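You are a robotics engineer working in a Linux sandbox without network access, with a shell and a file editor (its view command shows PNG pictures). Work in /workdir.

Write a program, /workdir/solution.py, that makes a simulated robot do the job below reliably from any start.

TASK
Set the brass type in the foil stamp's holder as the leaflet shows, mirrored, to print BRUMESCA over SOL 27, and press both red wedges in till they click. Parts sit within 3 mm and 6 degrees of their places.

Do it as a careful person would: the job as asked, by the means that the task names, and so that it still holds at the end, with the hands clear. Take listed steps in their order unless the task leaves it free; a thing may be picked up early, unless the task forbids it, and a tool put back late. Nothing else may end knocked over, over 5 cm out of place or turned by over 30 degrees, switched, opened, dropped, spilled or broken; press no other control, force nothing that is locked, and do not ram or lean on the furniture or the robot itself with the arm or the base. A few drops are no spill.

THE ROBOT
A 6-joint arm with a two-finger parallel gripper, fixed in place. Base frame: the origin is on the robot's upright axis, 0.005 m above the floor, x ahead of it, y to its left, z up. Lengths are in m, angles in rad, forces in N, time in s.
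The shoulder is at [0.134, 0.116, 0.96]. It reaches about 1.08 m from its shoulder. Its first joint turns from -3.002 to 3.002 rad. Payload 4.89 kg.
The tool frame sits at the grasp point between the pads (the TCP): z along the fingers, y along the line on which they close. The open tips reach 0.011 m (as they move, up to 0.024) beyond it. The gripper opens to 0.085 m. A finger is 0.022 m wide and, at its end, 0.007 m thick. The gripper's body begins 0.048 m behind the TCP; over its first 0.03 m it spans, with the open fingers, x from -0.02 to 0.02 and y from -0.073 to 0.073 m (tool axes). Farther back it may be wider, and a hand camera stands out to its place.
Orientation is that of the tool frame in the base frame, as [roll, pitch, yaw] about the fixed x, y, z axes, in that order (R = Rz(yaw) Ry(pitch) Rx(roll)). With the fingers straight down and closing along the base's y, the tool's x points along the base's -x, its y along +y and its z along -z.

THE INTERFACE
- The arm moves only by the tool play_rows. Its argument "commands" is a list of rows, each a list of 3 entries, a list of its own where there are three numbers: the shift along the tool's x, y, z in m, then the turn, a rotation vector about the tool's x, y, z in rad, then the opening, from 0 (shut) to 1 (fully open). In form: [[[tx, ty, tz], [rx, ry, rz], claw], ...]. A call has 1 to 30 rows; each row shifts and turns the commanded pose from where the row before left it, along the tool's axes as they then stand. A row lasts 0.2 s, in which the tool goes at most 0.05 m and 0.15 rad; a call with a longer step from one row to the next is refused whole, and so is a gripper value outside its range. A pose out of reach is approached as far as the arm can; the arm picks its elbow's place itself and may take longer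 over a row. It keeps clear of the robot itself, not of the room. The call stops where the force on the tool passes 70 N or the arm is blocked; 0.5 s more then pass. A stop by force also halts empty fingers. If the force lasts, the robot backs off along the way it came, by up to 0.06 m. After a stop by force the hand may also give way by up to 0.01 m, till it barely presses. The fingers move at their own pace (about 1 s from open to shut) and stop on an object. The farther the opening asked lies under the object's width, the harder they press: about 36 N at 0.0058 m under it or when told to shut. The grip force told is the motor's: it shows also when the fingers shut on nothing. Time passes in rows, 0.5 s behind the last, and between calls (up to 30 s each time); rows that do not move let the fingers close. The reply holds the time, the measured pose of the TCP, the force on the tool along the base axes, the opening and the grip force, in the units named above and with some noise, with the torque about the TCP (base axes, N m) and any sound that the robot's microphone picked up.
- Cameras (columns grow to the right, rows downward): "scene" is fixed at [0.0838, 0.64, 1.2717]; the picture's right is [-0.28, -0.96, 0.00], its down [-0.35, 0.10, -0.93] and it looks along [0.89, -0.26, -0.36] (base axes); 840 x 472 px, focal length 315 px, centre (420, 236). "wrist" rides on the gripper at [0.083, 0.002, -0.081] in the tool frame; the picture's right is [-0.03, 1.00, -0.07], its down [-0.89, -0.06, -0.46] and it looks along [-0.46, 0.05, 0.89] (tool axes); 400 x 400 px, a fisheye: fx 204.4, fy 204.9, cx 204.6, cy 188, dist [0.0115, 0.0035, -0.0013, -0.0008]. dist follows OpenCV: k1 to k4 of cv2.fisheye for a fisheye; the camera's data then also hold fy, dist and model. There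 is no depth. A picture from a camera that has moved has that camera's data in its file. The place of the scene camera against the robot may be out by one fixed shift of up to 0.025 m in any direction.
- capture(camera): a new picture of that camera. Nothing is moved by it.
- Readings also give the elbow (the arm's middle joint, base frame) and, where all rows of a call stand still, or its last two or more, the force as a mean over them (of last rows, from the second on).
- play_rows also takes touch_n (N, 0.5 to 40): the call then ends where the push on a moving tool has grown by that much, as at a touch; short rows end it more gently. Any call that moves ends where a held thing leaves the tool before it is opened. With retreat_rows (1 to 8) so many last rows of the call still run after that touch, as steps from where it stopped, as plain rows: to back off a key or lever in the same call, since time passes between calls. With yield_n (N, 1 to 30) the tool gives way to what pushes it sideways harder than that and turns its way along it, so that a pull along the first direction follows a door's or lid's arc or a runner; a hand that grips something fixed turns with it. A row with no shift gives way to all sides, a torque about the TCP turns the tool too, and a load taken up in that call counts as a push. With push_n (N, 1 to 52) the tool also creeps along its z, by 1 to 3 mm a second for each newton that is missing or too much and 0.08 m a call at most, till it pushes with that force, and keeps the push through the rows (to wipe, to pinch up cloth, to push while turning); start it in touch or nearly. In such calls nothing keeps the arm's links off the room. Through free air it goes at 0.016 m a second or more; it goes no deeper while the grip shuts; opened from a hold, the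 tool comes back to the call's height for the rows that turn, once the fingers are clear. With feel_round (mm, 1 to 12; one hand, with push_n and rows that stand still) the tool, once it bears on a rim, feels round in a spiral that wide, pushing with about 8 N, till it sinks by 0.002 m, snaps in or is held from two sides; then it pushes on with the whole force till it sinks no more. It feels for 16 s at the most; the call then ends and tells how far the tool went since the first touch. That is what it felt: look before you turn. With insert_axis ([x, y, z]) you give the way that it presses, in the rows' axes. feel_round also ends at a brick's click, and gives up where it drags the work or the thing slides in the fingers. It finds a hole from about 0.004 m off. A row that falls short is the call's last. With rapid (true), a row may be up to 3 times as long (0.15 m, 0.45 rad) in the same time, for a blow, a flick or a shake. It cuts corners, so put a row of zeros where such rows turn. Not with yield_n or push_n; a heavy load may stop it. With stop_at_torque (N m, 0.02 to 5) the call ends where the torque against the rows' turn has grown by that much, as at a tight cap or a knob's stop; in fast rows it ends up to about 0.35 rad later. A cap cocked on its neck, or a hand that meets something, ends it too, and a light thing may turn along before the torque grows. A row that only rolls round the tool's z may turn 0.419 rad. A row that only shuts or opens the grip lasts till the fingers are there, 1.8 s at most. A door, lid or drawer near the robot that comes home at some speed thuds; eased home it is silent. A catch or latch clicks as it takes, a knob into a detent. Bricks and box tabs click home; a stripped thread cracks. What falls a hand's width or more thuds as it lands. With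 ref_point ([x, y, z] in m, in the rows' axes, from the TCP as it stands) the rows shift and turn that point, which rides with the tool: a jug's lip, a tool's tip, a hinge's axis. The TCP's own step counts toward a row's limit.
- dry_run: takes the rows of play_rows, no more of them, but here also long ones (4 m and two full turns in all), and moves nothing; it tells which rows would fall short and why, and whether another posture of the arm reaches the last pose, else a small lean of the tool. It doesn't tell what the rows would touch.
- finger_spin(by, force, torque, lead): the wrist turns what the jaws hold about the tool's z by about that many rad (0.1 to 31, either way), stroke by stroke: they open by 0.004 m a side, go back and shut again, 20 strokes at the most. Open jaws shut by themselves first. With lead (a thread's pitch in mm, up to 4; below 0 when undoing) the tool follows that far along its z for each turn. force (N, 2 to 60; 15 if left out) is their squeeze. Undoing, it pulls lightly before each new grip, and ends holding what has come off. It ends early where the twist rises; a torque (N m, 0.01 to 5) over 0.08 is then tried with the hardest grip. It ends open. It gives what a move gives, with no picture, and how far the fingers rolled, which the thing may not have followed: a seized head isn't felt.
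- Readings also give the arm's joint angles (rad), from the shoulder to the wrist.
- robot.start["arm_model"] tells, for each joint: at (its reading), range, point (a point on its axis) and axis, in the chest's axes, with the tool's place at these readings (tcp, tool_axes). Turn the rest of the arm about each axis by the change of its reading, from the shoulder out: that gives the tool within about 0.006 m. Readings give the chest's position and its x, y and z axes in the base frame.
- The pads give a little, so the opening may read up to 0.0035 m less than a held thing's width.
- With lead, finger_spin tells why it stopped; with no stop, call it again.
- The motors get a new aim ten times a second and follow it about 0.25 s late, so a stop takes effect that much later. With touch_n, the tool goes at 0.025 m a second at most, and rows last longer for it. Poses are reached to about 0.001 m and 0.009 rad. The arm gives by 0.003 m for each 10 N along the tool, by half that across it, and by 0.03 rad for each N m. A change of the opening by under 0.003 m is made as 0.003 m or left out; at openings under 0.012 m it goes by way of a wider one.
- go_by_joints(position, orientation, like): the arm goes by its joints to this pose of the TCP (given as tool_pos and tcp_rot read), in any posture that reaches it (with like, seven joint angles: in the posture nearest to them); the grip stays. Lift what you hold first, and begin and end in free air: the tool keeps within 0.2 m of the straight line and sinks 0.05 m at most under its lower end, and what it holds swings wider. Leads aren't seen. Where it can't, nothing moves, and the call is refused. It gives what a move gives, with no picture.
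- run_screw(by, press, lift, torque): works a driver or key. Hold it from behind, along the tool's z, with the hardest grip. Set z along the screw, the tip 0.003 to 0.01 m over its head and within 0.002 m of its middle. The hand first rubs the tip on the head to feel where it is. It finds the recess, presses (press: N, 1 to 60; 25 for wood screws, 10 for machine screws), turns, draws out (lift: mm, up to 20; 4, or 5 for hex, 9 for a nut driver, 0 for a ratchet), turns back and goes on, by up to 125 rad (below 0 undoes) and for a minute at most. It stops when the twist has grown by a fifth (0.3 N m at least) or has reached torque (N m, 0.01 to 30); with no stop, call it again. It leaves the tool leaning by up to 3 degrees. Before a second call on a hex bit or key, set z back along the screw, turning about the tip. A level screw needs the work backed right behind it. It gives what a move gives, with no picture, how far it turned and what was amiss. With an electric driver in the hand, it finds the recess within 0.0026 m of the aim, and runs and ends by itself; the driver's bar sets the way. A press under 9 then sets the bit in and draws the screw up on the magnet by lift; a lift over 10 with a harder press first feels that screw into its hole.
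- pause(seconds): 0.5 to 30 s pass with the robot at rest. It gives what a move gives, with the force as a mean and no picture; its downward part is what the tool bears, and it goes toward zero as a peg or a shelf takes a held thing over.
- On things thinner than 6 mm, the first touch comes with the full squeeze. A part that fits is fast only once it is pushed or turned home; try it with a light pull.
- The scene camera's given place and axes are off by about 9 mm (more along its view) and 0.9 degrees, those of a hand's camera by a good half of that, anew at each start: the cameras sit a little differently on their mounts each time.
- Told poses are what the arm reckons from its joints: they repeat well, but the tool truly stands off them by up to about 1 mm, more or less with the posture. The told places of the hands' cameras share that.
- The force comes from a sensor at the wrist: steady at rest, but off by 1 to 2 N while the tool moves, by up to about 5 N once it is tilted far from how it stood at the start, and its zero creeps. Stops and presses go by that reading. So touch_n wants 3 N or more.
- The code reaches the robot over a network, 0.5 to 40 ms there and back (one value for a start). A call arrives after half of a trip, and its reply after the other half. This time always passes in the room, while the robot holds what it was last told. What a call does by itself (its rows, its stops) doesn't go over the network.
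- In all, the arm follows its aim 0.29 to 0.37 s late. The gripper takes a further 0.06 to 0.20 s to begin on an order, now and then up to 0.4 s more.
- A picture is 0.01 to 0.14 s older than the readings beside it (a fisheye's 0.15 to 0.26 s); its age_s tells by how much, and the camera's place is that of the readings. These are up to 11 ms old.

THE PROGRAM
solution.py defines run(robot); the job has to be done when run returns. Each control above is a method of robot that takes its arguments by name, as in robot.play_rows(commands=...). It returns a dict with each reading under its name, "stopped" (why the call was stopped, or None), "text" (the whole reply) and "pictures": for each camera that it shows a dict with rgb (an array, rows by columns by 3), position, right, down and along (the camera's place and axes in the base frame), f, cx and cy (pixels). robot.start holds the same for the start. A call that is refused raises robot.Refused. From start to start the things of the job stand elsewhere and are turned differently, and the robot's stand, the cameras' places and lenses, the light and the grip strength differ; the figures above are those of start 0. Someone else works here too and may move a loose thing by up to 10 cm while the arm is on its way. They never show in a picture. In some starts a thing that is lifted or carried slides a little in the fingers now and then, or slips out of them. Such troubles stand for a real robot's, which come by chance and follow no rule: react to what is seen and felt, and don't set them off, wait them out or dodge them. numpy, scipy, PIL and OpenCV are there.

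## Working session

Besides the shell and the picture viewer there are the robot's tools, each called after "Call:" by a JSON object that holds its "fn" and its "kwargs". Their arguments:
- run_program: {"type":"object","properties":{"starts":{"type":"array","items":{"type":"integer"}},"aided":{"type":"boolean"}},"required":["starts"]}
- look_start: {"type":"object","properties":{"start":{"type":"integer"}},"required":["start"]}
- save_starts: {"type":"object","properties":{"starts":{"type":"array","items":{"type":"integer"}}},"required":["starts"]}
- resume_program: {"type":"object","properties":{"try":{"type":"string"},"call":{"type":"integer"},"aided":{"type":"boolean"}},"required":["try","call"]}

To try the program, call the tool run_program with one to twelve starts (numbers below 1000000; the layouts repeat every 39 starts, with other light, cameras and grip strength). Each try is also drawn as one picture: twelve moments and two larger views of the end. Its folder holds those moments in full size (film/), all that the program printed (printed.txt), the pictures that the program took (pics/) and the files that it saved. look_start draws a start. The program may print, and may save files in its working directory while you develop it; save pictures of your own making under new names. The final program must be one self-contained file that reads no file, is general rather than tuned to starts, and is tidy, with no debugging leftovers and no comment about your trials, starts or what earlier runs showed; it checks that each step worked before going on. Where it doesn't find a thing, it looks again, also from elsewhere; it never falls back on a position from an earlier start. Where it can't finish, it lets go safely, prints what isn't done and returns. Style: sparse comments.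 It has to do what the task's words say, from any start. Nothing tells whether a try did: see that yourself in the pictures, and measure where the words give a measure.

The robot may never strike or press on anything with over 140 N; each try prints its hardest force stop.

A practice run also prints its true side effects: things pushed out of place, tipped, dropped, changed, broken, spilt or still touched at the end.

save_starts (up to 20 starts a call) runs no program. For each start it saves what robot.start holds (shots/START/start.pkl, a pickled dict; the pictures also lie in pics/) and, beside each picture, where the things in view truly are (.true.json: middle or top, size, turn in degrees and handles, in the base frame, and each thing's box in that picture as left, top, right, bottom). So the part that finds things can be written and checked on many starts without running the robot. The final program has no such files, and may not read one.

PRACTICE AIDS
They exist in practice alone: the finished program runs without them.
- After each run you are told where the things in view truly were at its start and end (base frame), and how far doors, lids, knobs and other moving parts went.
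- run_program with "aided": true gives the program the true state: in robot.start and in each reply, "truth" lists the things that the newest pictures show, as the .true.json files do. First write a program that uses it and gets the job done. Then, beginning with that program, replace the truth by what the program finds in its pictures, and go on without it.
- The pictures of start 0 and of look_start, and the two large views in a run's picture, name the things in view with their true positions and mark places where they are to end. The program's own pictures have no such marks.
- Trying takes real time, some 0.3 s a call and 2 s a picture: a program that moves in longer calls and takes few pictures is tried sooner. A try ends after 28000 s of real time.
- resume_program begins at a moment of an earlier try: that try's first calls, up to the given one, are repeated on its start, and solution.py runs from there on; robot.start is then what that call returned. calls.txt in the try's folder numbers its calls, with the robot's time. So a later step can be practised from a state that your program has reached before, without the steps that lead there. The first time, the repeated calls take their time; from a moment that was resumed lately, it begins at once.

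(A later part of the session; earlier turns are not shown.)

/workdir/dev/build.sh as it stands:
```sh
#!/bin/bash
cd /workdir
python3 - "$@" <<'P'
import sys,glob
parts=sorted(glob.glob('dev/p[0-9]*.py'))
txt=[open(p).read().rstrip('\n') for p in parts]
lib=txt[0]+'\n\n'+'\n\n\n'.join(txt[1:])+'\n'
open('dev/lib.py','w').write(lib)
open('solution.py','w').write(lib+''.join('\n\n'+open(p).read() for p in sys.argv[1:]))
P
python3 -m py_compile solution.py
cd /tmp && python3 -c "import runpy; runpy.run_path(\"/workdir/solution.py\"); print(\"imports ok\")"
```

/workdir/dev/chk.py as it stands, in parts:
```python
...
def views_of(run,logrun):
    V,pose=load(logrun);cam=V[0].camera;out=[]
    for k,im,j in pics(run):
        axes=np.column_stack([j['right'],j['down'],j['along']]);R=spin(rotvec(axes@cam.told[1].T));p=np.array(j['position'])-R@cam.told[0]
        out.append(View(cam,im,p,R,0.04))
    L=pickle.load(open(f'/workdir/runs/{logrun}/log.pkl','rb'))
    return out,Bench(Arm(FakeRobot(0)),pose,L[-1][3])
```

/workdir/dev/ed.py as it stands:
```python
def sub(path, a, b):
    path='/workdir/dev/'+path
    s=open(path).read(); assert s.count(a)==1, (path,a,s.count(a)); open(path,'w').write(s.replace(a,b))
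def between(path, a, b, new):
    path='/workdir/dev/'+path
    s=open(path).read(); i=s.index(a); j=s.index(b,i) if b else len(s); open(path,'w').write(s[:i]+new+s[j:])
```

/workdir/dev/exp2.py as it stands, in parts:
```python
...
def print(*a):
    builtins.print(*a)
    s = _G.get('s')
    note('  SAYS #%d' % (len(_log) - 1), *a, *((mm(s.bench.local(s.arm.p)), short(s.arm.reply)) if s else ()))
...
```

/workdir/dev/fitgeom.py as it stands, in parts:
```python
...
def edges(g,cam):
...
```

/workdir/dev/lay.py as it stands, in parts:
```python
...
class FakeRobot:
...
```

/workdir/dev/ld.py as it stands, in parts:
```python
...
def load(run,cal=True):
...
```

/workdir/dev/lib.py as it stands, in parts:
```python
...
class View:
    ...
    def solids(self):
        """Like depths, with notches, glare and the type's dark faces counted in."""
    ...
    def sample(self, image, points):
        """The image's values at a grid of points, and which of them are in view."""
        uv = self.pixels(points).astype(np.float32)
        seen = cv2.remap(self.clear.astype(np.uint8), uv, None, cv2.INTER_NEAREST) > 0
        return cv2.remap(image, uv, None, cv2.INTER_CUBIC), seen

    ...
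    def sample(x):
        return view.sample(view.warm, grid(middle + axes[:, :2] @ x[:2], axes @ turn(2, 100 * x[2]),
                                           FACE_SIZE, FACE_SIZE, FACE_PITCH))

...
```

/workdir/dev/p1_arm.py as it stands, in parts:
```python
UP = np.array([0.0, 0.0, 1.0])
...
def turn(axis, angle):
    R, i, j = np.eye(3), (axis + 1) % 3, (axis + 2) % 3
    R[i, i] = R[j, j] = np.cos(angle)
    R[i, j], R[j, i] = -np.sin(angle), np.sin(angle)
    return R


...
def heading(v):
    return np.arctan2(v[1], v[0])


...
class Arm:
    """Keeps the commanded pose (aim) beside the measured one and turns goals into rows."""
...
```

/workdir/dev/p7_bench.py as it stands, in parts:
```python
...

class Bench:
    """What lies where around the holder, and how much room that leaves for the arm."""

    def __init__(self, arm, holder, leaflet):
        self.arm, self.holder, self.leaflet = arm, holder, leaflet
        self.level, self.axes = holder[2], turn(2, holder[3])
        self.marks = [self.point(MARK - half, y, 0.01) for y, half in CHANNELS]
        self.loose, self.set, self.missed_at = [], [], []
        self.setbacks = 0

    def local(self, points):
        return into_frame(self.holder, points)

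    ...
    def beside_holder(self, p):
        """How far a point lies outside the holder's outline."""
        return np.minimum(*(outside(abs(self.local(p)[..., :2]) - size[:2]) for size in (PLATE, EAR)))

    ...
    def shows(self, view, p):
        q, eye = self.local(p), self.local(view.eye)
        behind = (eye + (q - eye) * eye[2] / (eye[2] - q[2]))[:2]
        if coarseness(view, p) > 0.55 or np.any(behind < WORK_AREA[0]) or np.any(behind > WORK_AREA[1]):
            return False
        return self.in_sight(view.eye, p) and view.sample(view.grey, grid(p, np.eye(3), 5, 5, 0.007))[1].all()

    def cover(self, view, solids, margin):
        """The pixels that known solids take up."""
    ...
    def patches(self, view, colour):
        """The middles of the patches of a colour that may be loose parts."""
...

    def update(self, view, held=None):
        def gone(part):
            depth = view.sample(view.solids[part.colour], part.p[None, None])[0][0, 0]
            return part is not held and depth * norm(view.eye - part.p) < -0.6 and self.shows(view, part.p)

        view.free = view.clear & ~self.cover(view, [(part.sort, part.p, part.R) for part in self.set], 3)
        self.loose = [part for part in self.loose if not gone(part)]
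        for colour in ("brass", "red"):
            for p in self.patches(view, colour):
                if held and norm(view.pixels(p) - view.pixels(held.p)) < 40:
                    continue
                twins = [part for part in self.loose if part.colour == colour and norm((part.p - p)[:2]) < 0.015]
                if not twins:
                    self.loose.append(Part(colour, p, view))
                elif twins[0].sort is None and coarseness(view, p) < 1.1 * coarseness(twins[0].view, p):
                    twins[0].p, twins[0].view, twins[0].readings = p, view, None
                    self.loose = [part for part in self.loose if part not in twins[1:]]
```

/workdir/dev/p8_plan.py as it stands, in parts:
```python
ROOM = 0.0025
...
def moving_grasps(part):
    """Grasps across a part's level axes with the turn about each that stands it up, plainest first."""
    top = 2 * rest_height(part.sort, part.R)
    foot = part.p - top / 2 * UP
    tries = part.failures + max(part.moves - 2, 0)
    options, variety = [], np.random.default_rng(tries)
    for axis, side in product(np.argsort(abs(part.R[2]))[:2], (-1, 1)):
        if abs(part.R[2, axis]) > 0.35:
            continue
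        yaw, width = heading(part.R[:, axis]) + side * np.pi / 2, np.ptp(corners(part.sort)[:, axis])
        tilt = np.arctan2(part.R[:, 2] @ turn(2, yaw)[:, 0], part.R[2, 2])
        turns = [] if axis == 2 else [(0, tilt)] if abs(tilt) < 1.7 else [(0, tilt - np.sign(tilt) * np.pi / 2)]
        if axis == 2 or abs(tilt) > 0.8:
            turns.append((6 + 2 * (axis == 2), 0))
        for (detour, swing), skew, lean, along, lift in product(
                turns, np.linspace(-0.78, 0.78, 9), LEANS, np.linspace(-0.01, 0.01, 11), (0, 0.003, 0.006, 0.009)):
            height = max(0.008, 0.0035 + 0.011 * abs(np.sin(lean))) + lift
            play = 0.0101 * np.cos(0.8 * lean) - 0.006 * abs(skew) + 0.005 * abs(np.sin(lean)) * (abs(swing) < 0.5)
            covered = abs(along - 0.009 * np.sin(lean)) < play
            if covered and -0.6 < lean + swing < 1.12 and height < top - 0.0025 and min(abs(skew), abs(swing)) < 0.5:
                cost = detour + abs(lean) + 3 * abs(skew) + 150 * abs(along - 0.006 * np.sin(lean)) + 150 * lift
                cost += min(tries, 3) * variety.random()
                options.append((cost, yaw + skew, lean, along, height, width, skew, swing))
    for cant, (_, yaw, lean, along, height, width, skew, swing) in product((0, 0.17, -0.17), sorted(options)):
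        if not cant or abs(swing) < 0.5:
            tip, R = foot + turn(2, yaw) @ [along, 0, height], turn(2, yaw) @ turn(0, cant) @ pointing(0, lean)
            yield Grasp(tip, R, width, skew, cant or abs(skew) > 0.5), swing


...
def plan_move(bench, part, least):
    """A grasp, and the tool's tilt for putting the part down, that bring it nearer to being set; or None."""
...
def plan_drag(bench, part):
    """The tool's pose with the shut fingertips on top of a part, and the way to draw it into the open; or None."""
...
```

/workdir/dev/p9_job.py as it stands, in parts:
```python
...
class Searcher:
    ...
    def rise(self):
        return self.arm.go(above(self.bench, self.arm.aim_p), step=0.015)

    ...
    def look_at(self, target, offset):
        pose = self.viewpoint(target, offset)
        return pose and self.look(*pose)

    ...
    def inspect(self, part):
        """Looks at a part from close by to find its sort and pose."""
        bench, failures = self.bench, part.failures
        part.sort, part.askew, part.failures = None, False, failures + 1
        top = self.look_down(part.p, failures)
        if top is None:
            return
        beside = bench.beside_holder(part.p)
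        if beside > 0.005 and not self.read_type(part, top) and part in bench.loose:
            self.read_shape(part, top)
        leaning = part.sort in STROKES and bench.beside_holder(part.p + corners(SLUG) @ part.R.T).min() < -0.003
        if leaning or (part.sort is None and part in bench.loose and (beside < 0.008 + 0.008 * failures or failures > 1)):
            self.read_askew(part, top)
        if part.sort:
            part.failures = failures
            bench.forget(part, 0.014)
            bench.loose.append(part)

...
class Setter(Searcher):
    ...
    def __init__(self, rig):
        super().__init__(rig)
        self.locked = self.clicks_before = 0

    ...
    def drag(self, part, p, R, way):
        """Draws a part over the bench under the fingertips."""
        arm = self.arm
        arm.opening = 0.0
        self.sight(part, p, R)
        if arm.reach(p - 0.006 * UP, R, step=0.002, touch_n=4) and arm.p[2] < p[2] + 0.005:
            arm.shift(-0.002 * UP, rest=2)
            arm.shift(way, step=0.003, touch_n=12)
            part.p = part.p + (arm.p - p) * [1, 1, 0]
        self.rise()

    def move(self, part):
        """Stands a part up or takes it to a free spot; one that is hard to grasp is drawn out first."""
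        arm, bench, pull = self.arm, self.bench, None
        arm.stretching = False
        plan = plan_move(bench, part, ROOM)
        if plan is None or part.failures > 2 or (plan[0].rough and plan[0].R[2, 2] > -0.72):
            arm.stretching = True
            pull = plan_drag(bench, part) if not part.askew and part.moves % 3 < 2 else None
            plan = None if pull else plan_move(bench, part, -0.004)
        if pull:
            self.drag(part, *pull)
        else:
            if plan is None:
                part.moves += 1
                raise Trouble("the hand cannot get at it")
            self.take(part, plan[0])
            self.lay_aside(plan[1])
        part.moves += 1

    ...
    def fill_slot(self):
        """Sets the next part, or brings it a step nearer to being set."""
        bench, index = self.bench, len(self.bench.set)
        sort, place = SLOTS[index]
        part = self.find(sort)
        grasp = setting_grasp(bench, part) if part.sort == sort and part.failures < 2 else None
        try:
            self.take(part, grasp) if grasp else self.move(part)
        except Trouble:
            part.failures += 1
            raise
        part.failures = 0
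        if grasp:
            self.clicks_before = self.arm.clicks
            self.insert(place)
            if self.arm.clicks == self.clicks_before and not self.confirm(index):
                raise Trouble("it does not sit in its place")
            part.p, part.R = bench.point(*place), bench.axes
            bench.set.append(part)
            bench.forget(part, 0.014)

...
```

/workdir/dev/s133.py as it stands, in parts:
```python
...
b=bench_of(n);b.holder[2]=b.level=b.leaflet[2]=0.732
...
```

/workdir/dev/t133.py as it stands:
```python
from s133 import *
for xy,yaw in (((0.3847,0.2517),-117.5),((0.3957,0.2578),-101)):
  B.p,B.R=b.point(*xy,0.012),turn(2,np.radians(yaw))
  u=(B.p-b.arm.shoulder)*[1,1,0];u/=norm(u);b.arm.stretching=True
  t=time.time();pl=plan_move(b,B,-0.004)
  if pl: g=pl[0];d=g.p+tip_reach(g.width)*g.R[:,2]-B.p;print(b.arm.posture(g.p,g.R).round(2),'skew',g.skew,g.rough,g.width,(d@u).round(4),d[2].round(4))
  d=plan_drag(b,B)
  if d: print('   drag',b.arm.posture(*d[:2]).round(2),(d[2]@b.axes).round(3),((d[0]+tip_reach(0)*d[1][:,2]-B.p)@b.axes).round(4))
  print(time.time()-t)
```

```bash
cd /workdir/dev; ../py - <<'E'
from ed import *
between('p9_job.py','        arm, bench, pull = self.arm','            if plan is None:\n                part.moves','''        for stretching in (False, True):
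            self.arm.stretching = stretching
            plan = plan_move(self.bench, part, ROOM)
            if plan:
                break
        awkward = plan is None or part.failures > 2
        self.struggles += awkward
        pull = plan_drag(self.bench, part) if awkward and not part.askew and self.struggles % 3 else None
        if pull:
            self.drag(part, *pull)
        else:
            plan = plan or plan_move(self.bench, part, -0.004)
''')
sub('p9_job.py','self.locked = self.clicks_before = 0','self.locked = self.clicks_before = self.struggles = 0')
sub('p9_job.py','''            self.clicks_before = self.arm.clicks
''','''            self.clicks_before, self.struggles = self.arm.clicks, 0
''')
sub('p9_job.py','''            part.p = part.p + (arm.p - p) * [1, 1, 0]
        self.rise()
''','''            part.p = part.p + (arm.p - p) * [1, 1, 0]
        self.rise()
        self.look_at(part.p - way / 2, way + 0.17 * UP)
''')
sub('p9_job.py','''        beside = bench.beside_holder(part.p)
        if beside > 0.005 and not''','''        if part in bench.loose and bench.in_glare(top, part):
            top = self.look_at(part.p, turn(2, heading(self.arm.shoulder - part.p) + failures) @ [0.07, 0, 0.13]) or top
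        beside = bench.beside_holder(part.p)
        if beside > 0.005 and not''')
sub('p8_plan.py','''            covered = abs(along - 0.009 * np.sin(lean)) < play
''','''            bite = (top - height) * np.cos(lean) + along * np.sin(lean)
            covered = abs(along - 0.009 * np.sin(lean)) < play and bite > 0.01 * abs(skew * np.sin(lean))
''')
between('p7_bench.py','    def update(','                if held and norm','''    def in_glare(self, view, part):
        """Whether a part's place is white with its colour close by: glare may leave no more than its edges."""
        white = view.sample(view.grey, part.p[None, None])[0][0, 0] > 225
        return white and 0 < colour_distance(view, part) < 0.013 and self.beside_holder(part.p) > 0.005

    def update(self, view, held=None):
        def gone(part):
            if part is held or colour_distance(view, part) < 0.003 or not self.shows(view, part.p):
                return False
            return not self.in_glare(view, part) or any(norm(p - part.p) < 0.028 for p in found[part.colour])

        view.free = view.clear & ~self.cover(view, [(part.sort, part.p, part.R) for part in self.set], 3)
        found = {colour: list(self.patches(view, colour)) for colour in ("brass", "red")}
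        self.loose = [part for part in self.loose if not gone(part)]
        for colour, middles in found.items():
            for p in middles:
''')
sub('p7_bench.py','''class Bench:
''','''def colour_distance(view, part):
    """How far from a part's place a view shows its colour; negative within a patch of it."""
    return -view.sample(view.solids[part.colour], part.p[None, None])[0][0, 0] * norm(view.eye - part.p) / view.camera.f[0]


class Bench:
''')
E
./build.sh dev/devlog.py dev/exp2.py; ../py t133.py; ../py - <<'E'
from chk import *
n=0;bad=[]
for d in sorted(glob.glob('/workdir/runs/04[02]_*'))+['/workdir/runs/050_start133']:
    run=d.split('/')[-1];V,pose=load(run);L=pickle.load(open(d+'/log.pkl','rb'));b=Bench(Arm(FakeRobot(0)),pose,L[-1][3])
    for i,v in enumerate(V[:130]):
        if i>4 and b.local(v.eye)[0]>0.2:
            n+=1
            for c in('brass','red'): bad+=[(run[-3:],i,c,b.local(p)[:2].round(3).tolist()) for p in b.patches(v,c) if b.local(p)[0]>0.395]
print(n,len(bad),bad[:12])
E
```

```text
imports ok
[ 0.64  0.8   0.76 -0.91 -0.    2.92] skew -0.585 0.17 0.02 0.0019 0.0031
2.1206250190734863
3.0861976146698
116 0 []
```

Call:
{"fn": "resume_program", "kwargs": {"try": "047_start133", "call": 56, "aided": true}}

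```text
start 133: the program ran to its end; ended at 954 s after 424 calls; force stops 0; side effects: none; picture: runs/051_start133/film.png
truly, at the start (base frame, m): letter b slug middle [0.781, 0.672, 0.744], turned -121.0 degrees; letter r slug middle [0.583, 0.424, 0.744], turned -49.0 degrees; letter u slug middle [0.442, 0.455, 0.744], turned 102.0 degrees; letter m slug middle [0.633, 0.377, 0.744], turned -60.0 degrees; letter e slug middle [0.497, 0.603, 0.744], turned 168.0 degrees; letter s slug middle [0.421, 0.413, 0.744], turned 109.0 degrees; letter c slug middle [0.52, 0.447, 0.744], turned 109.0 degrees; letter a slug middle [0.312, 0.501, 0.744], turned 53.0 degrees; letter s slug middle [0.74, 0.455, 0.744], turned -2.0 degrees; letter o slug middle [0.25, 0.56, 0.744], turned -117.0 degrees; letter l slug middle [0.546, 0.389, 0.744], turned -2.0 degrees; blank slug middle [0.558, 0.595, 0.741], turned 116.0 degrees; figure two slug middle [0.274, 0.406, 0.744], turned 43.0 degrees; figure seven slug middle [0.686, 0.584, 0.744], turned 98.0 degrees; locking wedge middle [0.197, 0.474, 0.74], turned 163.0 degrees; locking wedge middle [0.208, 0.615, 0.74], turned 76.0 degrees
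truly, at the end (base frame, m): letter b slug middle [0.493, 0.57, 0.756], turned -8.0 degrees; letter r slug middle [0.477, 0.571, 0.756], turned -8.0 degrees; letter u slug middle [0.461, 0.574, 0.756], turned -8.0 degrees; letter m slug middle [0.445, 0.576, 0.756], turned -8.0 degrees; letter e slug middle [0.429, 0.578, 0.756], turned -8.0 degrees; letter s slug middle [0.413, 0.58, 0.756], turned 172.0 degrees; letter c slug middle [0.396, 0.582, 0.756], turned -8.0 degrees; letter a slug middle [0.38, 0.585, 0.756], turned -8.0 degrees; letter s slug middle [0.47, 0.518, 0.756], turned 172.0 degrees; letter o slug middle [0.454, 0.52, 0.756], turned -8.0 degrees; letter l slug middle [0.438, 0.522, 0.756], turned -8.0 degrees; blank slug middle [0.422, 0.524, 0.753], turned 172.0 degrees; figure two slug middle [0.405, 0.526, 0.756], turned -8.0 degrees; figure seven slug middle [0.389, 0.529, 0.756], turned -8.0 degrees; locking wedge middle [0.373, 0.531, 0.755], turned -8.0 degrees; locking wedge middle [0.364, 0.587, 0.755], turned -8.0 degrees
Both lines are set and locked.
```

```bash
cd /workdir && ls dev && cat dev/build.sh && dev/build.sh && wc solution.py && cp solution.py dev/final_v3.py && diff dev/final_v2.py dev/final_v3.py
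```

```text
H.pkl
base0.py
build.sh
carves.pkl
carvetest.py
chk.py
close.pkl
collect.py
devlog.py
ed.py
exp1.py
exp10.py
exp11.py
exp2.py
exp3.py
exp4.py
exp5.py
exp6.py
exp7.py
exp8.py
exp9.py
feas.py
fin.py
final_v1.py
final_v2.py
find0.py
fitgeom.py
gather.py
glyphs0.py
holders.pkl
lay.py
layouts.pkl
ld.py
leaf.pkl
lib.py
mc.pkl
mc.py
mcplot.py
mkres.sh
p0_head.py
p1_arm.py
p2_cam.py
p3_holder.py
p4_type.py
p5_solid.py
p6_survey.py
p7_bench.py
p8_plan.py
p9_job.py
prof.py
rim.py
rim2.py
rim3.py
rim4.py
rim5.py
rim6.py
rim7.py
rimdata.py
rimfits.pkl
rims.pkl
s133.py
shapefit.pkl
shapefit.py
shapes.pkl
shapes.py
state.py
strips.pkl
sum.sh
t133.py
u133.py
util.py
v133.py
wedgefit.py
#!/bin/bash
cd /workdir
python3 - "$@" <<'P'
import sys,glob
parts=sorted(glob.glob('dev/p[0-9]*.py'))
txt=[open(p).read().rstrip('\n') for p in parts]
lib=txt[0]+'\n\n'+'\n\n\n'.join(txt[1:])+'\n'
open('dev/lib.py','w').write(lib)
open('solution.py','w').write(lib+''.join('\n\n'+open(p).read() for p in sys.argv[1:]))
P
python3 -m py_compile solution.py
cd /tmp && python3 -c "import runpy; runpy.run_path(\"/workdir/solution.py\"); print(\"imports ok\")"
imports ok
 1731 10764 84885 solution.py
70c70
<         self.clicks = 0
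---
>         self.clicks, self.stretching = 0, False
102c102,103
<         return 0.16 < np.hypot(out, rise) < self.span - 0.005 and abs(roll) < 2.95 and abs(side) < 1.25
---
>         spare, most_roll = (0.001, 3.03) if self.stretching else (0.005, 2.95)
>         return 0.16 < np.hypot(out, rise) < self.span - spare and abs(roll) < most_roll and abs(side) < 1.25
775,778c776,780
< # In the holder's frame: the heated last, its leads, all that stands behind and left of the bench; then the bench's top.
< EQUIPMENT = np.array([((0.402, 0.061, -1), (1, 1, 0.08)), ((0.408, 0.082, -1), (1, 1, 0.185)),
<                       ((0.383, -0.135, -1), (1, -0.016, 0.015)), ((-2, 0.32, -1), (2, 2, 1)), ((-2, -2, -1), (-0.7, 2, 0.3))])
< WORK_AREA = ((-0.448, -0.218), (0.45, 0.33))
---
> # In the holder's frame: the heated last, its control, its leads, all that stands behind and left of the bench; then its top.
> EQUIPMENT = np.array([((0.402, 0.061, -1), (1, 0.172, 0.08)), ((0.408, 0.082, -1), (1, 0.16, 0.185)),
>                       ((0.62, 0.061, -1), (1, 1, 0.185)), ((0.383, -0.135, -1), (1, -0.016, 0.015)),
>                       ((-2, 0.32, -1), (2, 2, 1)), ((-2, -2, -1), (-0.7, 2, 0.3))])
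> WORK_AREA = ((-0.448, -0.218), (0.5, 0.33))
818a821,825
> def colour_distance(view, part):
>     """How far from a part's place a view shows its colour; negative within a patch of it."""
>     return -view.sample(view.solids[part.colour], part.p[None, None])[0][0, 0] * norm(view.eye - part.p) / view.camera.f[0]
> 
> 
999a1007,1011
>     def in_glare(self, view, part):
>         """Whether a part's place is white with its colour close by: glare may leave no more than its edges."""
>         white = view.sample(view.grey, part.p[None, None])[0][0, 0] > 225
>         return white and 0 < colour_distance(view, part) < 0.013 and self.beside_holder(part.p) > 0.005
> 
1002,1003c1014,1016
<             depth = view.sample(view.solids[part.colour], part.p[None, None])[0][0, 0]
<             return part is not held and depth * norm(view.eye - part.p) < -0.6 and self.shows(view, part.p)
---
>             if part is held or colour_distance(view, part) < 0.003 or not self.shows(view, part.p):
>                 return False
>             return not self.in_glare(view, part) or any(norm(p - part.p) < 0.028 for p in found[part.colour])
1005a1019
>         found = {colour: list(self.patches(view, colour)) for colour in ("brass", "red")}
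1007,1008c1021,1022
<         for colour in ("brass", "red"):
<             for p in self.patches(view, colour):
---
>         for colour, middles in found.items():
>             for p in middles:
1081c1095,1096
<             covered = abs(along - 0.009 * np.sin(lean)) < play
---
>             bite = (top - height) * np.cos(lean) + along * np.sin(lean)
>             covered = abs(along - 0.009 * np.sin(lean)) < play and bite > 0.01 * abs(skew * np.sin(lean))
1167,1168c1182,1184
<     for (_, way), lean, roll, yaw in product(sorted(ways, key=lambda way: way[0])[:4], (0, 0.4, -0.4, 0.8),
<                                              (0, np.pi / 2, -np.pi / 2), np.arange(32) * np.pi / 16):
---
>     ways = [way for _, way in sorted(ways, key=lambda way: way[0])[:4]]
>     leans, rolls, yaws = (0, 0.4, -0.4, 0.8, 1.02), (0, np.pi / 2, -np.pi / 2), np.arange(64) * np.pi / 32
>     for ahead, way, lean, roll, yaw in product((-0.06, 0.02, 0.1), ways, leans, rolls, yaws):
1170c1186
<         p = top - 0.06 * way - R @ tips[tips @ R[2] < (tips @ R[2]).min() + 1e-4].mean(axis=0)
---
>         p = top + ahead * way - R @ tips[tips @ R[2] < (tips @ R[2]).min() + 1e-4].mean(axis=0)
1275a1292,1293
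>         if part in bench.loose and bench.in_glare(top, part):
>             top = self.look_at(part.p, turn(2, heading(self.arm.shoulder - part.p) + failures) @ [0.07, 0, 0.13]) or top
1405c1423
<         self.locked = self.clicks_before = 0
---
>         self.locked = self.clicks_before = self.struggles = 0
1576a1595
>         self.look_at(part.p - way / 2, way + 0.17 * UP)
1580c1599,1603
<         plan = plan_move(self.bench, part, ROOM)
---
>         for stretching in (False, True):
>             self.arm.stretching = stretching
>             plan = plan_move(self.bench, part, ROOM)
>             if plan:
>                 break
1582c1605,1606
<         pull = plan_drag(self.bench, part) if awkward and not part.askew and part.moves % 3 < 2 else None
---
>         self.struggles += awkward
>         pull = plan_drag(self.bench, part) if awkward and not part.askew and self.struggles % 3 else None
1621c1645
<             self.clicks_before = self.arm.clicks
---
>             self.clicks_before, self.struggles = self.arm.clicks, 0
```

```bash
cd /workdir && ls; ls -d */050* */*/050* 2>/dev/null; D=$(ls -d */050_start133 2>/dev/null); echo $D; awk '{print substr($0,1,100)}' $D/calls.txt | sed -n 95,140p
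```

```text
__pycache__
dev
notes.txt
pics
py
runs
shots
solution.py
start0
view
runs/050_start133
runs/050_start133
95 192.3 s capture
96 195.7 s play_rows
97 195.8 s capture
98 199.1 s play_rows
99 199.1 s capture
100 205.9 s play_rows
101 205.9 s capture
102 209.0 s play_rows
103 209.1 s capture
104 212.0 s play_rows
105 212.1 s capture
106 215.1 s play_rows
107 215.1 s capture
108 217.8 s play_rows
109 217.9 s capture
110 221.0 s play_rows
111 221.1 s capture
112 229.2 s play_rows
113 231.8 s play_rows
114 231.9 s capture
115 240.6 s play_rows
116 240.7 s capture
117 246.5 s play_rows
118 247.8 s play_rows
119 252.7 s play_rows
120 253.9 s play_rows
121 257.7 s play_rows
122 257.7 s capture
123 262.2 s play_rows
124 262.2 s capture
125 265.5 s play_rows
126 265.6 s capture
127 268.3 s play_rows
128 268.3 s capture
129 272.3 s play_rows
130 272.3 s capture
131 277.6 s play_rows
132 277.6 s capture
133 280.8 s play_rows
134 280.8 s capture
135 283.8 s play_rows
136 283.8 s capture
137 286.8 s play_rows
138 286.8 s capture
139 289.6 s play_rows
140 289.6 s capture
```

```bash
cd /workdir && sed -n 1,330p solution.py
```

```text
"""Sets the brass type BRUMESCA / SOL 27 in the foil stamp's holder and locks both lines with their wedges."""
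from collections import Counter
from functools import cached_property, lru_cache
from itertools import islice, product

import cv2
import numpy as np
from numpy.linalg import norm
from scipy.ndimage import binary_fill_holes, map_coordinates
from scipy.spatial.transform import Rotation

UP = np.array([0.0, 0.0, 1.0])
FULL_OPEN = 0.085
STRIDE = 0.025


class Trouble(Exception):
    pass


class Missing(Trouble):
    pass


def turn(axis, angle):
    R, i, j = np.eye(3), (axis + 1) % 3, (axis + 2) % 3
    R[i, i] = R[j, j] = np.cos(angle)
    R[i, j], R[j, i] = -np.sin(angle), np.sin(angle)
    return R


def spin(vector):
    return Rotation.from_rotvec(vector).as_matrix()


def rotvec(R):
    return Rotation.from_matrix(R).as_rotvec()


def wrap(angle):
    return (angle + np.pi) % (2 * np.pi) - np.pi


def heading(v):
    return np.arctan2(v[1], v[0])


def pointing(yaw, lean=0.0):
    """Fingers down, the camera's side towards yaw; a positive lean raises the camera."""
    return turn(2, yaw) @ np.diag([1.0, -1.0, -1.0]) @ turn(1, lean)


def tip_reach(opening):
    return np.interp(opening, [0, 0.02, 0.04, 0.06, 0.085], [0.0236, 0.0232, 0.0215, 0.018, 0.011])


class Arm:
    """Keeps the commanded pose (aim) beside the measured one and turns goals into rows."""

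    def __init__(self, robot):
        self.robot = robot
        start = robot.start
        model = start["arm_model"]
        point, axis = np.array(model["point"]), np.array(model["axis"])
        self.shoulder = np.array(start["chest position"]) + point[0]
        self.offset = (point[6] - point[0]) @ axis[1]
        self.span = sum(norm(np.cross(point[b] - point[a], axis[1])) for a, b in ((1, 3), (3, 4)))
        self.wrist_link = abs((point[6] - point[4]) @ axis[5])
        self.hand_link = abs((np.array(model["tcp"]) - point[5]) @ axis[6])
        self.clicks, self.stretching = 0, False
        self.read(start)
        self.opening = min(self.width, FULL_OPEN)
        self.aim_p, self.aim_R = self.p, self.R

    def read(self, reply):
        self.reply = reply
        self.p = np.array(reply["tool_pos"])
        self.R = Rotation.from_euler("xyz", reply["tcp_rot"]).as_matrix()
        self.force = np.array(reply["force"])
        self.width = reply["grip_width"]
        self.clicks += any(sound in str(reply.get("heard")) for sound in ("snap", "click"))

    def posture(self, p, R):
        """Base turn, the wrist's distance out, TCP height, and the three wrist angles."""
        c = p - self.hand_link * R[:, 2] - self.shoulder
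        out = np.sqrt(max(c[0] ** 2 + c[1] ** 2 - self.offset ** 2, 1e-6))
        base = heading(c) - np.arctan2(self.offset, out)
        M = turn(2, -base) @ R * [-1, 1, -1]
        pitch, side, roll = np.arctan2(M[0, 2], M[2, 2]), -np.arcsin(np.clip(M[1, 2], -1, 1)), np.arctan2(M[1, 0], M[1, 1])
        return np.array([base, out - self.wrist_link * np.cos(pitch), p[2], pitch, side, roll])

    def pose(self, posture):
        base, out, height, pitch, side, roll = posture
        R = turn(2, base) @ turn(1, pitch) @ turn(0, side) @ turn(2, roll) * [-1, 1, -1]
        p = self.shoulder + turn(2, base) @ [out + self.wrist_link * np.cos(pitch), self.offset, 0]
        p = p + self.hand_link * R[:, 2]
        return np.array([p[0], p[1], height]), R

    def reaches(self, p, R):
        _, out, _, pitch, side, roll = self.posture(p, R)
        rise = p[2] - self.hand_link * R[2, 2] + self.wrist_link * np.sin(pitch) - self.shoulder[2]
        spare, most_roll = (0.001, 3.03) if self.stretching else (0.005, 2.95)
        return 0.16 < np.hypot(out, rise) < self.span - spare and abs(roll) < most_roll and abs(side) < 1.25

    def links(self, p, R):
        """Points along the wrist and the forearm."""
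        base, _, _, pitch, _, _ = self.posture(p, R)
        outer = p - self.hand_link * R[:, 2]
        inner = outer - self.wrist_link * (turn(2, base) @ turn(1, pitch))[:, 0]
        forearm = inner - self.offset * turn(2, base)[:, 1]
        return np.array([outer, inner, (inner + forearm) / 2, forearm, 0.85 * forearm + 0.15 * self.shoulder])

    def path(self, goal, start=None, step=STRIDE):
        a = self.posture(*(start or (self.aim_p, self.aim_R)))
        b = self.posture(*goal)
        probe = [self.pose(a + (b - a) * t) for t in np.linspace(0, 1, 7)]
        rows = 6 * max(max(norm(q[0] - p[0]) / step, norm(rotvec(p[1].T @ q[1])) / 0.135)
                       for p, q in zip(probe, probe[1:]))
        n = max(1, int(np.ceil(rows - 1e-6)))
        return [self.pose(a + (b - a) * (i + 1) / n) for i in range(n)]

    def play(self, poses, **options):
        """Follows the poses; True if the arm was stopped or fell short."""
        for first in range(0, len(poses), 30):
            chain = [(self.aim_p, self.aim_R)] + poses[first:first + 30]
            rows = [[(Ra.T @ (pb - pa)).tolist(), rotvec(Ra.T @ Rb).tolist(), float(self.opening / FULL_OPEN)]
                    for (pa, Ra), (pb, Rb) in zip(chain, chain[1:])]
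            self.read(self.robot.play_rows(commands=rows, **options))
            self.aim_p, self.aim_R = chain[-1]
            if self.reply["stopped"]:
                self.aim_p, self.aim_R = self.stop_pose(chain)
                return True
            if "out of reach" in self.reply["text"] and norm(self.p - self.aim_p) > 0.004:
                self.aim_p, self.aim_R = self.p, self.R
                return True
        if "push_n" in options or norm(self.p - self.aim_p) > 0.006 or norm(rotvec(self.R.T @ self.aim_R)) > 0.04:
            self.aim_p, self.aim_R = self.p, self.R
        return False

    def stop_pose(self, chain):
        if "row's line" not in self.reply["stopped"]:
            return self.p, self.R
        options = []
        for (pa, Ra), (pb, Rb) in zip(chain, chain[1:]):
            t = np.clip((self.p - pa) @ (pb - pa) / (norm(pb - pa) ** 2 + 1e-12), 0, 1)
            options.append((pa + t * (pb - pa), Ra @ spin(t * rotvec(Ra.T @ Rb))))
        return min(options, key=lambda o: norm(o[0] - self.p) + 0.1 * norm(rotvec(o[1].T @ self.R)))

    def go(self, p, R=None, step=STRIDE, rest=0, **options):
        goal = (np.array(p, float), self.aim_R if R is None else R)
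        return self.play(self.path(goal, step=step) + [goal] * rest, **options)

    def shift(self, by, **options):
        return self.go(self.aim_p + by, **options)

    def reach(self, p, R=None, **options):
        """Goes to a pose nearby, allowing for how far the tool now stands off its aim."""
        self.aim_p = self.p + np.clip(0.3 * (self.aim_p - self.p), -0.0003, 0.0003)
        self.aim_R = self.aim_R @ spin(0.3 * rotvec(self.aim_R.T @ self.R))
        return self.go(p, R, **options)

    def grip(self, opening, rest=0):
        self.opening = opening
        self.play([(self.aim_p, self.aim_R)] * (1 + rest))


class Camera:
    """The hand camera's lens and its place in the tool frame."""

    def __init__(self, picture, p, R):
        self.f = np.array([picture["f"], picture["fy"]])
        self.centre = np.array([picture["cx"], picture["cy"]])
        self.dist = np.array(picture["dist"])
        axes = np.column_stack([picture["right"], picture["down"], picture["along"]])
        self.told = R.T @ (picture["position"] - p), spin(rotvec(R.T @ axes))
        self.correct(np.zeros(6))
        rows, columns = picture["rgb"].shape[:2]
        xy = (np.dstack(np.meshgrid(np.arange(columns), np.arange(rows))) - self.centre) / self.f
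        radius = norm(xy, axis=2) + 1e-9
        angle = radius
        for _ in range(8):
            angle = radius / self.stretch(np.minimum(angle, 1.3))
        self.rays = np.dstack([xy * (np.sin(angle) / radius)[..., None], np.cos(angle)])
        lit = cv2.medianBlur(picture["rgb"].max(axis=2), 5) > 30
        self.field = angle < np.percentile(angle[lit], 99.5) - 0.02

    def correct(self, error):
        self.error = error
        self.place, self.axes = self.told[0] + error[:3], spin(error[3:]) @ self.told[1]

    def stretch(self, angle):
        return 1 + angle ** 2 * np.polyval(self.dist[::-1], angle ** 2)

    def pixels(self, tool_points):
        q = (tool_points - self.place) @ self.axes
        radius = np.hypot(q[..., 0], q[..., 1]) + 1e-12
        angle = np.minimum(np.arctan2(radius, q[..., 2]), 1.6)
        return self.centre + self.f * q[..., :2] * (angle * self.stretch(angle) / radius)[..., None]

    def clear_of_hand(self, opening, margin):
        d = self.rays @ self.axes.T
        clear = self.field.copy()
        tip = tip_reach(opening)
        for x in np.linspace(-0.0115, 0.0115, 7):
            q = self.place + d * ((x - self.place[0]) / np.minimum(d[..., 0], -1e-6))[..., None]
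            y, back = abs(q[..., 1]) - opening / 2, tip + margin - q[..., 2]
            clear &= ~((back > 0) & (y > -margin) & (y < 0.008 + 0.15 * back + margin))
        return clear & ~((back > 0.034) & (y > -margin - 0.6 * (back - 0.034))) & (q[..., 2] > margin - 0.046)


class View:
    def __init__(self, camera, rgb, p, R, opening):
        self.camera, self.p, self.R, self.opening = camera, p, R, opening
        self.rgb = rgb.astype(np.float32)
        self.grey = self.rgb.mean(axis=2)
        self.warm = self.rgb[..., :2].mean(axis=2)
        self.clear = camera.clear_of_hand(opening, 0.0012 if camera.error.any() else 0.007)
        self.free = self.clear

    @property
    def eye(self):
        return self.p + self.R @ self.camera.place

    @property
    @lru_cache(maxsize=1)
    def tones(self):
        """The picture at twice its size, as red, green and blue against the bench's own."""
        usable = self.clear & (blur(self.rgb, 1.5).max(axis=2) < 243)
        bench = np.median(self.rgb[usable & (self.grey >= np.percentile(self.grey[usable], 70))], axis=0)
        rgb = cv2.resize(blur(self.rgb, 0.6), None, fx=2, fy=2)
        tones = (rgb + 12) / (bench + 12)
        return np.moveaxis(np.where(rgb > 248, tones.max(axis=2, keepdims=True), tones), 2, 0)

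    @cached_property
    def plain(self):
        r, g, b = self.tones
        return (r < 1.13 * g) & (g < 1.13 * b)

    @cached_property
    def masks(self):
        def grown(core, chroma):
            pale = chroma > np.maximum(0.11, 0.5 * cv2.dilate(chroma, np.ones((7, 7))))
            pale = cv2.morphologyEx((core | pale).astype(np.uint8), cv2.MORPH_CLOSE, np.ones((5, 5)))
            labels = cv2.connectedComponents(pale)[1]
            return binary_fill_holes(np.isin(labels, np.unique(labels[core])) & (pale > 0)).astype(np.uint8)

        r, g, b = self.tones
        reddish = np.log(r / g) > 1.5 * np.log(g / b)
        return {"brass": grown((g > 1.27 * b) & (r > 1.4 * b) & ~reddish, (np.minimum(r, g) - b) * ~reddish),
                "red": grown((r > 1.43 * g) & reddish, (r - np.maximum(g, b)) * reddish)}

    @cached_property
    def depths(self):
        """How many pixels each place lies inside a patch of each colour; negative outside."""
        def inside(mask):
            return np.maximum(cv2.distanceTransform(mask, cv2.DIST_L2, 5) - 0.5, 0).clip(max=200) / 2
        return {colour: cv2.resize(inside(mask) - inside(1 - mask), None, fx=0.5, fy=0.5, interpolation=cv2.INTER_AREA)
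                for colour, mask in self.masks.items()}

    @cached_property
    def solids(self):
        """Like depths, with notches, glare and the type's dark faces counted in."""
        r, g, b = (cv2.resize(tone, None, fx=0.5, fy=0.5, interpolation=cv2.INTER_AREA) for tone in self.tones)
        letter = cv2.distanceTransform(np.uint8((np.minimum(r, g) - b < 0.1) | (g < 0.6)), cv2.DIST_L2, 5)
        face = (letter == 0) | ((letter < 12) & (g < 0.5) & (r > 0.94 * b))
        _, labels, stats, _ = cv2.connectedComponentsWithStats(np.uint8(self.grey > 225))
        glare = (self.grey > 238) & (stats[labels, 4] < 1200)
        solids = {}
        for colour, depth in self.depths.items():
            mask = (depth > 0) | (glare & (depth > -20)) | (face & (colour == "brass"))
            grown = cv2.distanceTransform(np.uint8(~mask), cv2.DIST_L2, 5) < 6.5
            solids[colour] = cv2.distanceTransform(np.uint8(grown), cv2.DIST_L2, 5) - 6.5
        return solids

    def pixels(self, points):
        return self.camera.pixels((points - self.p) @ self.R)

    def sample(self, image, points):
        """The image's values at a grid of points, and which of them are in view."""
        uv = self.pixels(points).astype(np.float32)
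        seen = cv2.remap(self.clear.astype(np.uint8), uv, None, cv2.INTER_NEAREST) > 0
        return cv2.remap(image, uv, None, cv2.INTER_CUBIC), seen

    def on_level(self, column, row, height):
        d = self.camera.rays[row, column] @ (self.R @ self.camera.axes).T
        return self.eye + d * ((height - self.eye[2]) / np.minimum(d[..., 2], -1e-3))[..., None]


def grid(centre, axes, columns, rows, pitch):
    u, v = np.meshgrid((np.arange(columns) - (columns - 1) / 2) * pitch, (np.arange(rows) - (rows - 1) / 2) * pitch)
    return centre + u[..., None] * axes[:, 0] + v[..., None] * axes[:, 1]


def blur(image, sigma):
    return cv2.GaussianBlur(image.astype(np.float32), (0, 0), sigma)


def solve(residual, x, scale, prior=None, rounds=3, step=1e-5):
    """Gauss-Newton with Cauchy weights; prior is (mean, weight) for each unknown."""
    x = np.array(x, float)
    mean, weight = prior or (x, np.full(len(x), 1e-2))
    hold = np.diag(np.square(weight))
    for _ in range(rounds):
        r = residual(x)
        J = np.column_stack([(residual(x + e) - residual(x - e)) / (2 * step) for e in np.eye(len(x)) * step])
        dx = np.zeros(len(x))
        for _ in range(6):
            Jw = J.T / (1 + ((r + J @ dx) / scale) ** 2)
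            dx = -np.linalg.solve(Jw @ J + hold, Jw @ r + hold @ (x - mean))
        x = x + dx
    return x


def find_edges(view, image, points, along, towards, reach, contrast):
    """For each model point, the nearby pixel where the image rises most in the given direction."""
    uv = view.pixels(points)
    t = view.pixels(points + along * 1e-4) - uv
    n = np.column_stack([t[:, 1], -t[:, 0]]) / (norm(t, axis=1)[:, None] + 1e-12)
    n *= np.sign(np.sum(n * (view.pixels(points + towards * 1e-4) - uv), axis=1))[:, None]
    steps = np.arange(-reach - 0.75, reach + 0.76, 0.25)
    line = (uv[:, None] + n[:, None] * steps[:, None]).astype(np.float32)
    profile = map_coordinates(image, [line[..., 1], line[..., 0]], order=3)
    rise = profile[:, 4:] - profile[:, :-4]
    i, k = np.arange(len(uv)), rise[:, 1:-1].argmax(axis=1) + 1
    a, b, c = rise[i, k - 1], rise[i, k], rise[i, k + 1]
    offset = steps[k + 2] + 0.25 * np.clip(0.5 * (a - c) / np.minimum(a - 2 * b + c, -1e-9), -1, 1)
    seen = cv2.remap(view.clear.astype(np.uint8), line, None, cv2.INTER_NEAREST).all(axis=1)
    return uv + n * offset[:, None], n, seen & (b > contrast) & (b >= a) & (b >= c), seen
```

Call:
{"fn": "resume_program", "kwargs": {"try": "050_start133", "call": 121}}

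```text
start 133: the program crashed; ended at 258 s after 0 calls; force stops 0; side effects: none; picture: runs/052_start133/film.png
truly, at the start (base frame, m): letter b slug middle [0.781, 0.672, 0.744], turned -121.0 degrees; letter r slug middle [0.583, 0.424, 0.744], turned -49.0 degrees; letter u slug middle [0.442, 0.455, 0.744], turned 102.0 degrees; letter m slug middle [0.633, 0.377, 0.744], turned -60.0 degrees; letter e slug middle [0.497, 0.603, 0.744], turned 168.0 degrees; letter s slug middle [0.421, 0.413, 0.744], turned 109.0 degrees; letter c slug middle [0.52, 0.447, 0.744], turned 109.0 degrees; letter a slug middle [0.312, 0.501, 0.744], turned 53.0 degrees; letter s slug middle [0.74, 0.455, 0.744], turned -2.0 degrees; letter o slug middle [0.25, 0.56, 0.744], turned -117.0 degrees; letter l slug middle [0.546, 0.389, 0.744], turned -2.0 degrees; blank slug middle [0.558, 0.595, 0.741], turned 116.0 degrees; figure two slug middle [0.274, 0.406, 0.744], turned 43.0 degrees; figure seven slug middle [0.686, 0.584, 0.744], turned 98.0 degrees; locking wedge middle [0.197, 0.474, 0.74], turned 163.0 degrees; locking wedge middle [0.208, 0.615, 0.74], turned 76.0 degrees
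truly, at the end (base frame, m): letter b slug middle [0.834, 0.735, 0.74], turned 62.0 degrees; letter r slug middle [0.583, 0.424, 0.744], turned -49.0 degrees; letter u slug middle [0.442, 0.455, 0.744], turned 102.0 degrees; letter m slug middle [0.633, 0.377, 0.744], turned -60.0 degrees; letter e slug middle [0.497, 0.603, 0.744], turned 168.0 degrees; letter s slug middle [0.421, 0.413, 0.744], turned 109.0 degrees; letter c slug middle [0.52, 0.447, 0.744], turned 109.0 degrees; letter a slug middle [0.312, 0.501, 0.744], turned 53.0 degrees; letter s slug middle [0.74, 0.455, 0.744], turned -2.0 degrees; letter o slug middle [0.25, 0.56, 0.744], turned -117.0 degrees; letter l slug middle [0.546, 0.389, 0.744], turned -2.0 degrees; blank slug middle [0.558, 0.595, 0.741], turned 116.0 degrees; figure two slug middle [0.274, 0.406, 0.744], turned 43.0 degrees; figure seven slug middle [0.686, 0.584, 0.744], turned 98.0 degrees; locking wedge middle [0.197, 0.474, 0.74], turned 163.0 degrees; locking wedge middle [0.208, 0.615, 0.74], turned 76.0 degrees
Traceback (most recent call last):
  File "solution.py", line 1714, in run
    rig, setter = Rig(robot), None
                  ~~~^^^^^^^
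  File "solution.py", line 702, in __init__
    self.camera = Camera(robot.start["pictures"]["wrist"], self.arm.p, self.arm.R)
                         ~~~~~~~~~~~~~~~~~~~~~~~^^^^^^^^^
KeyError: 'wrist'
```

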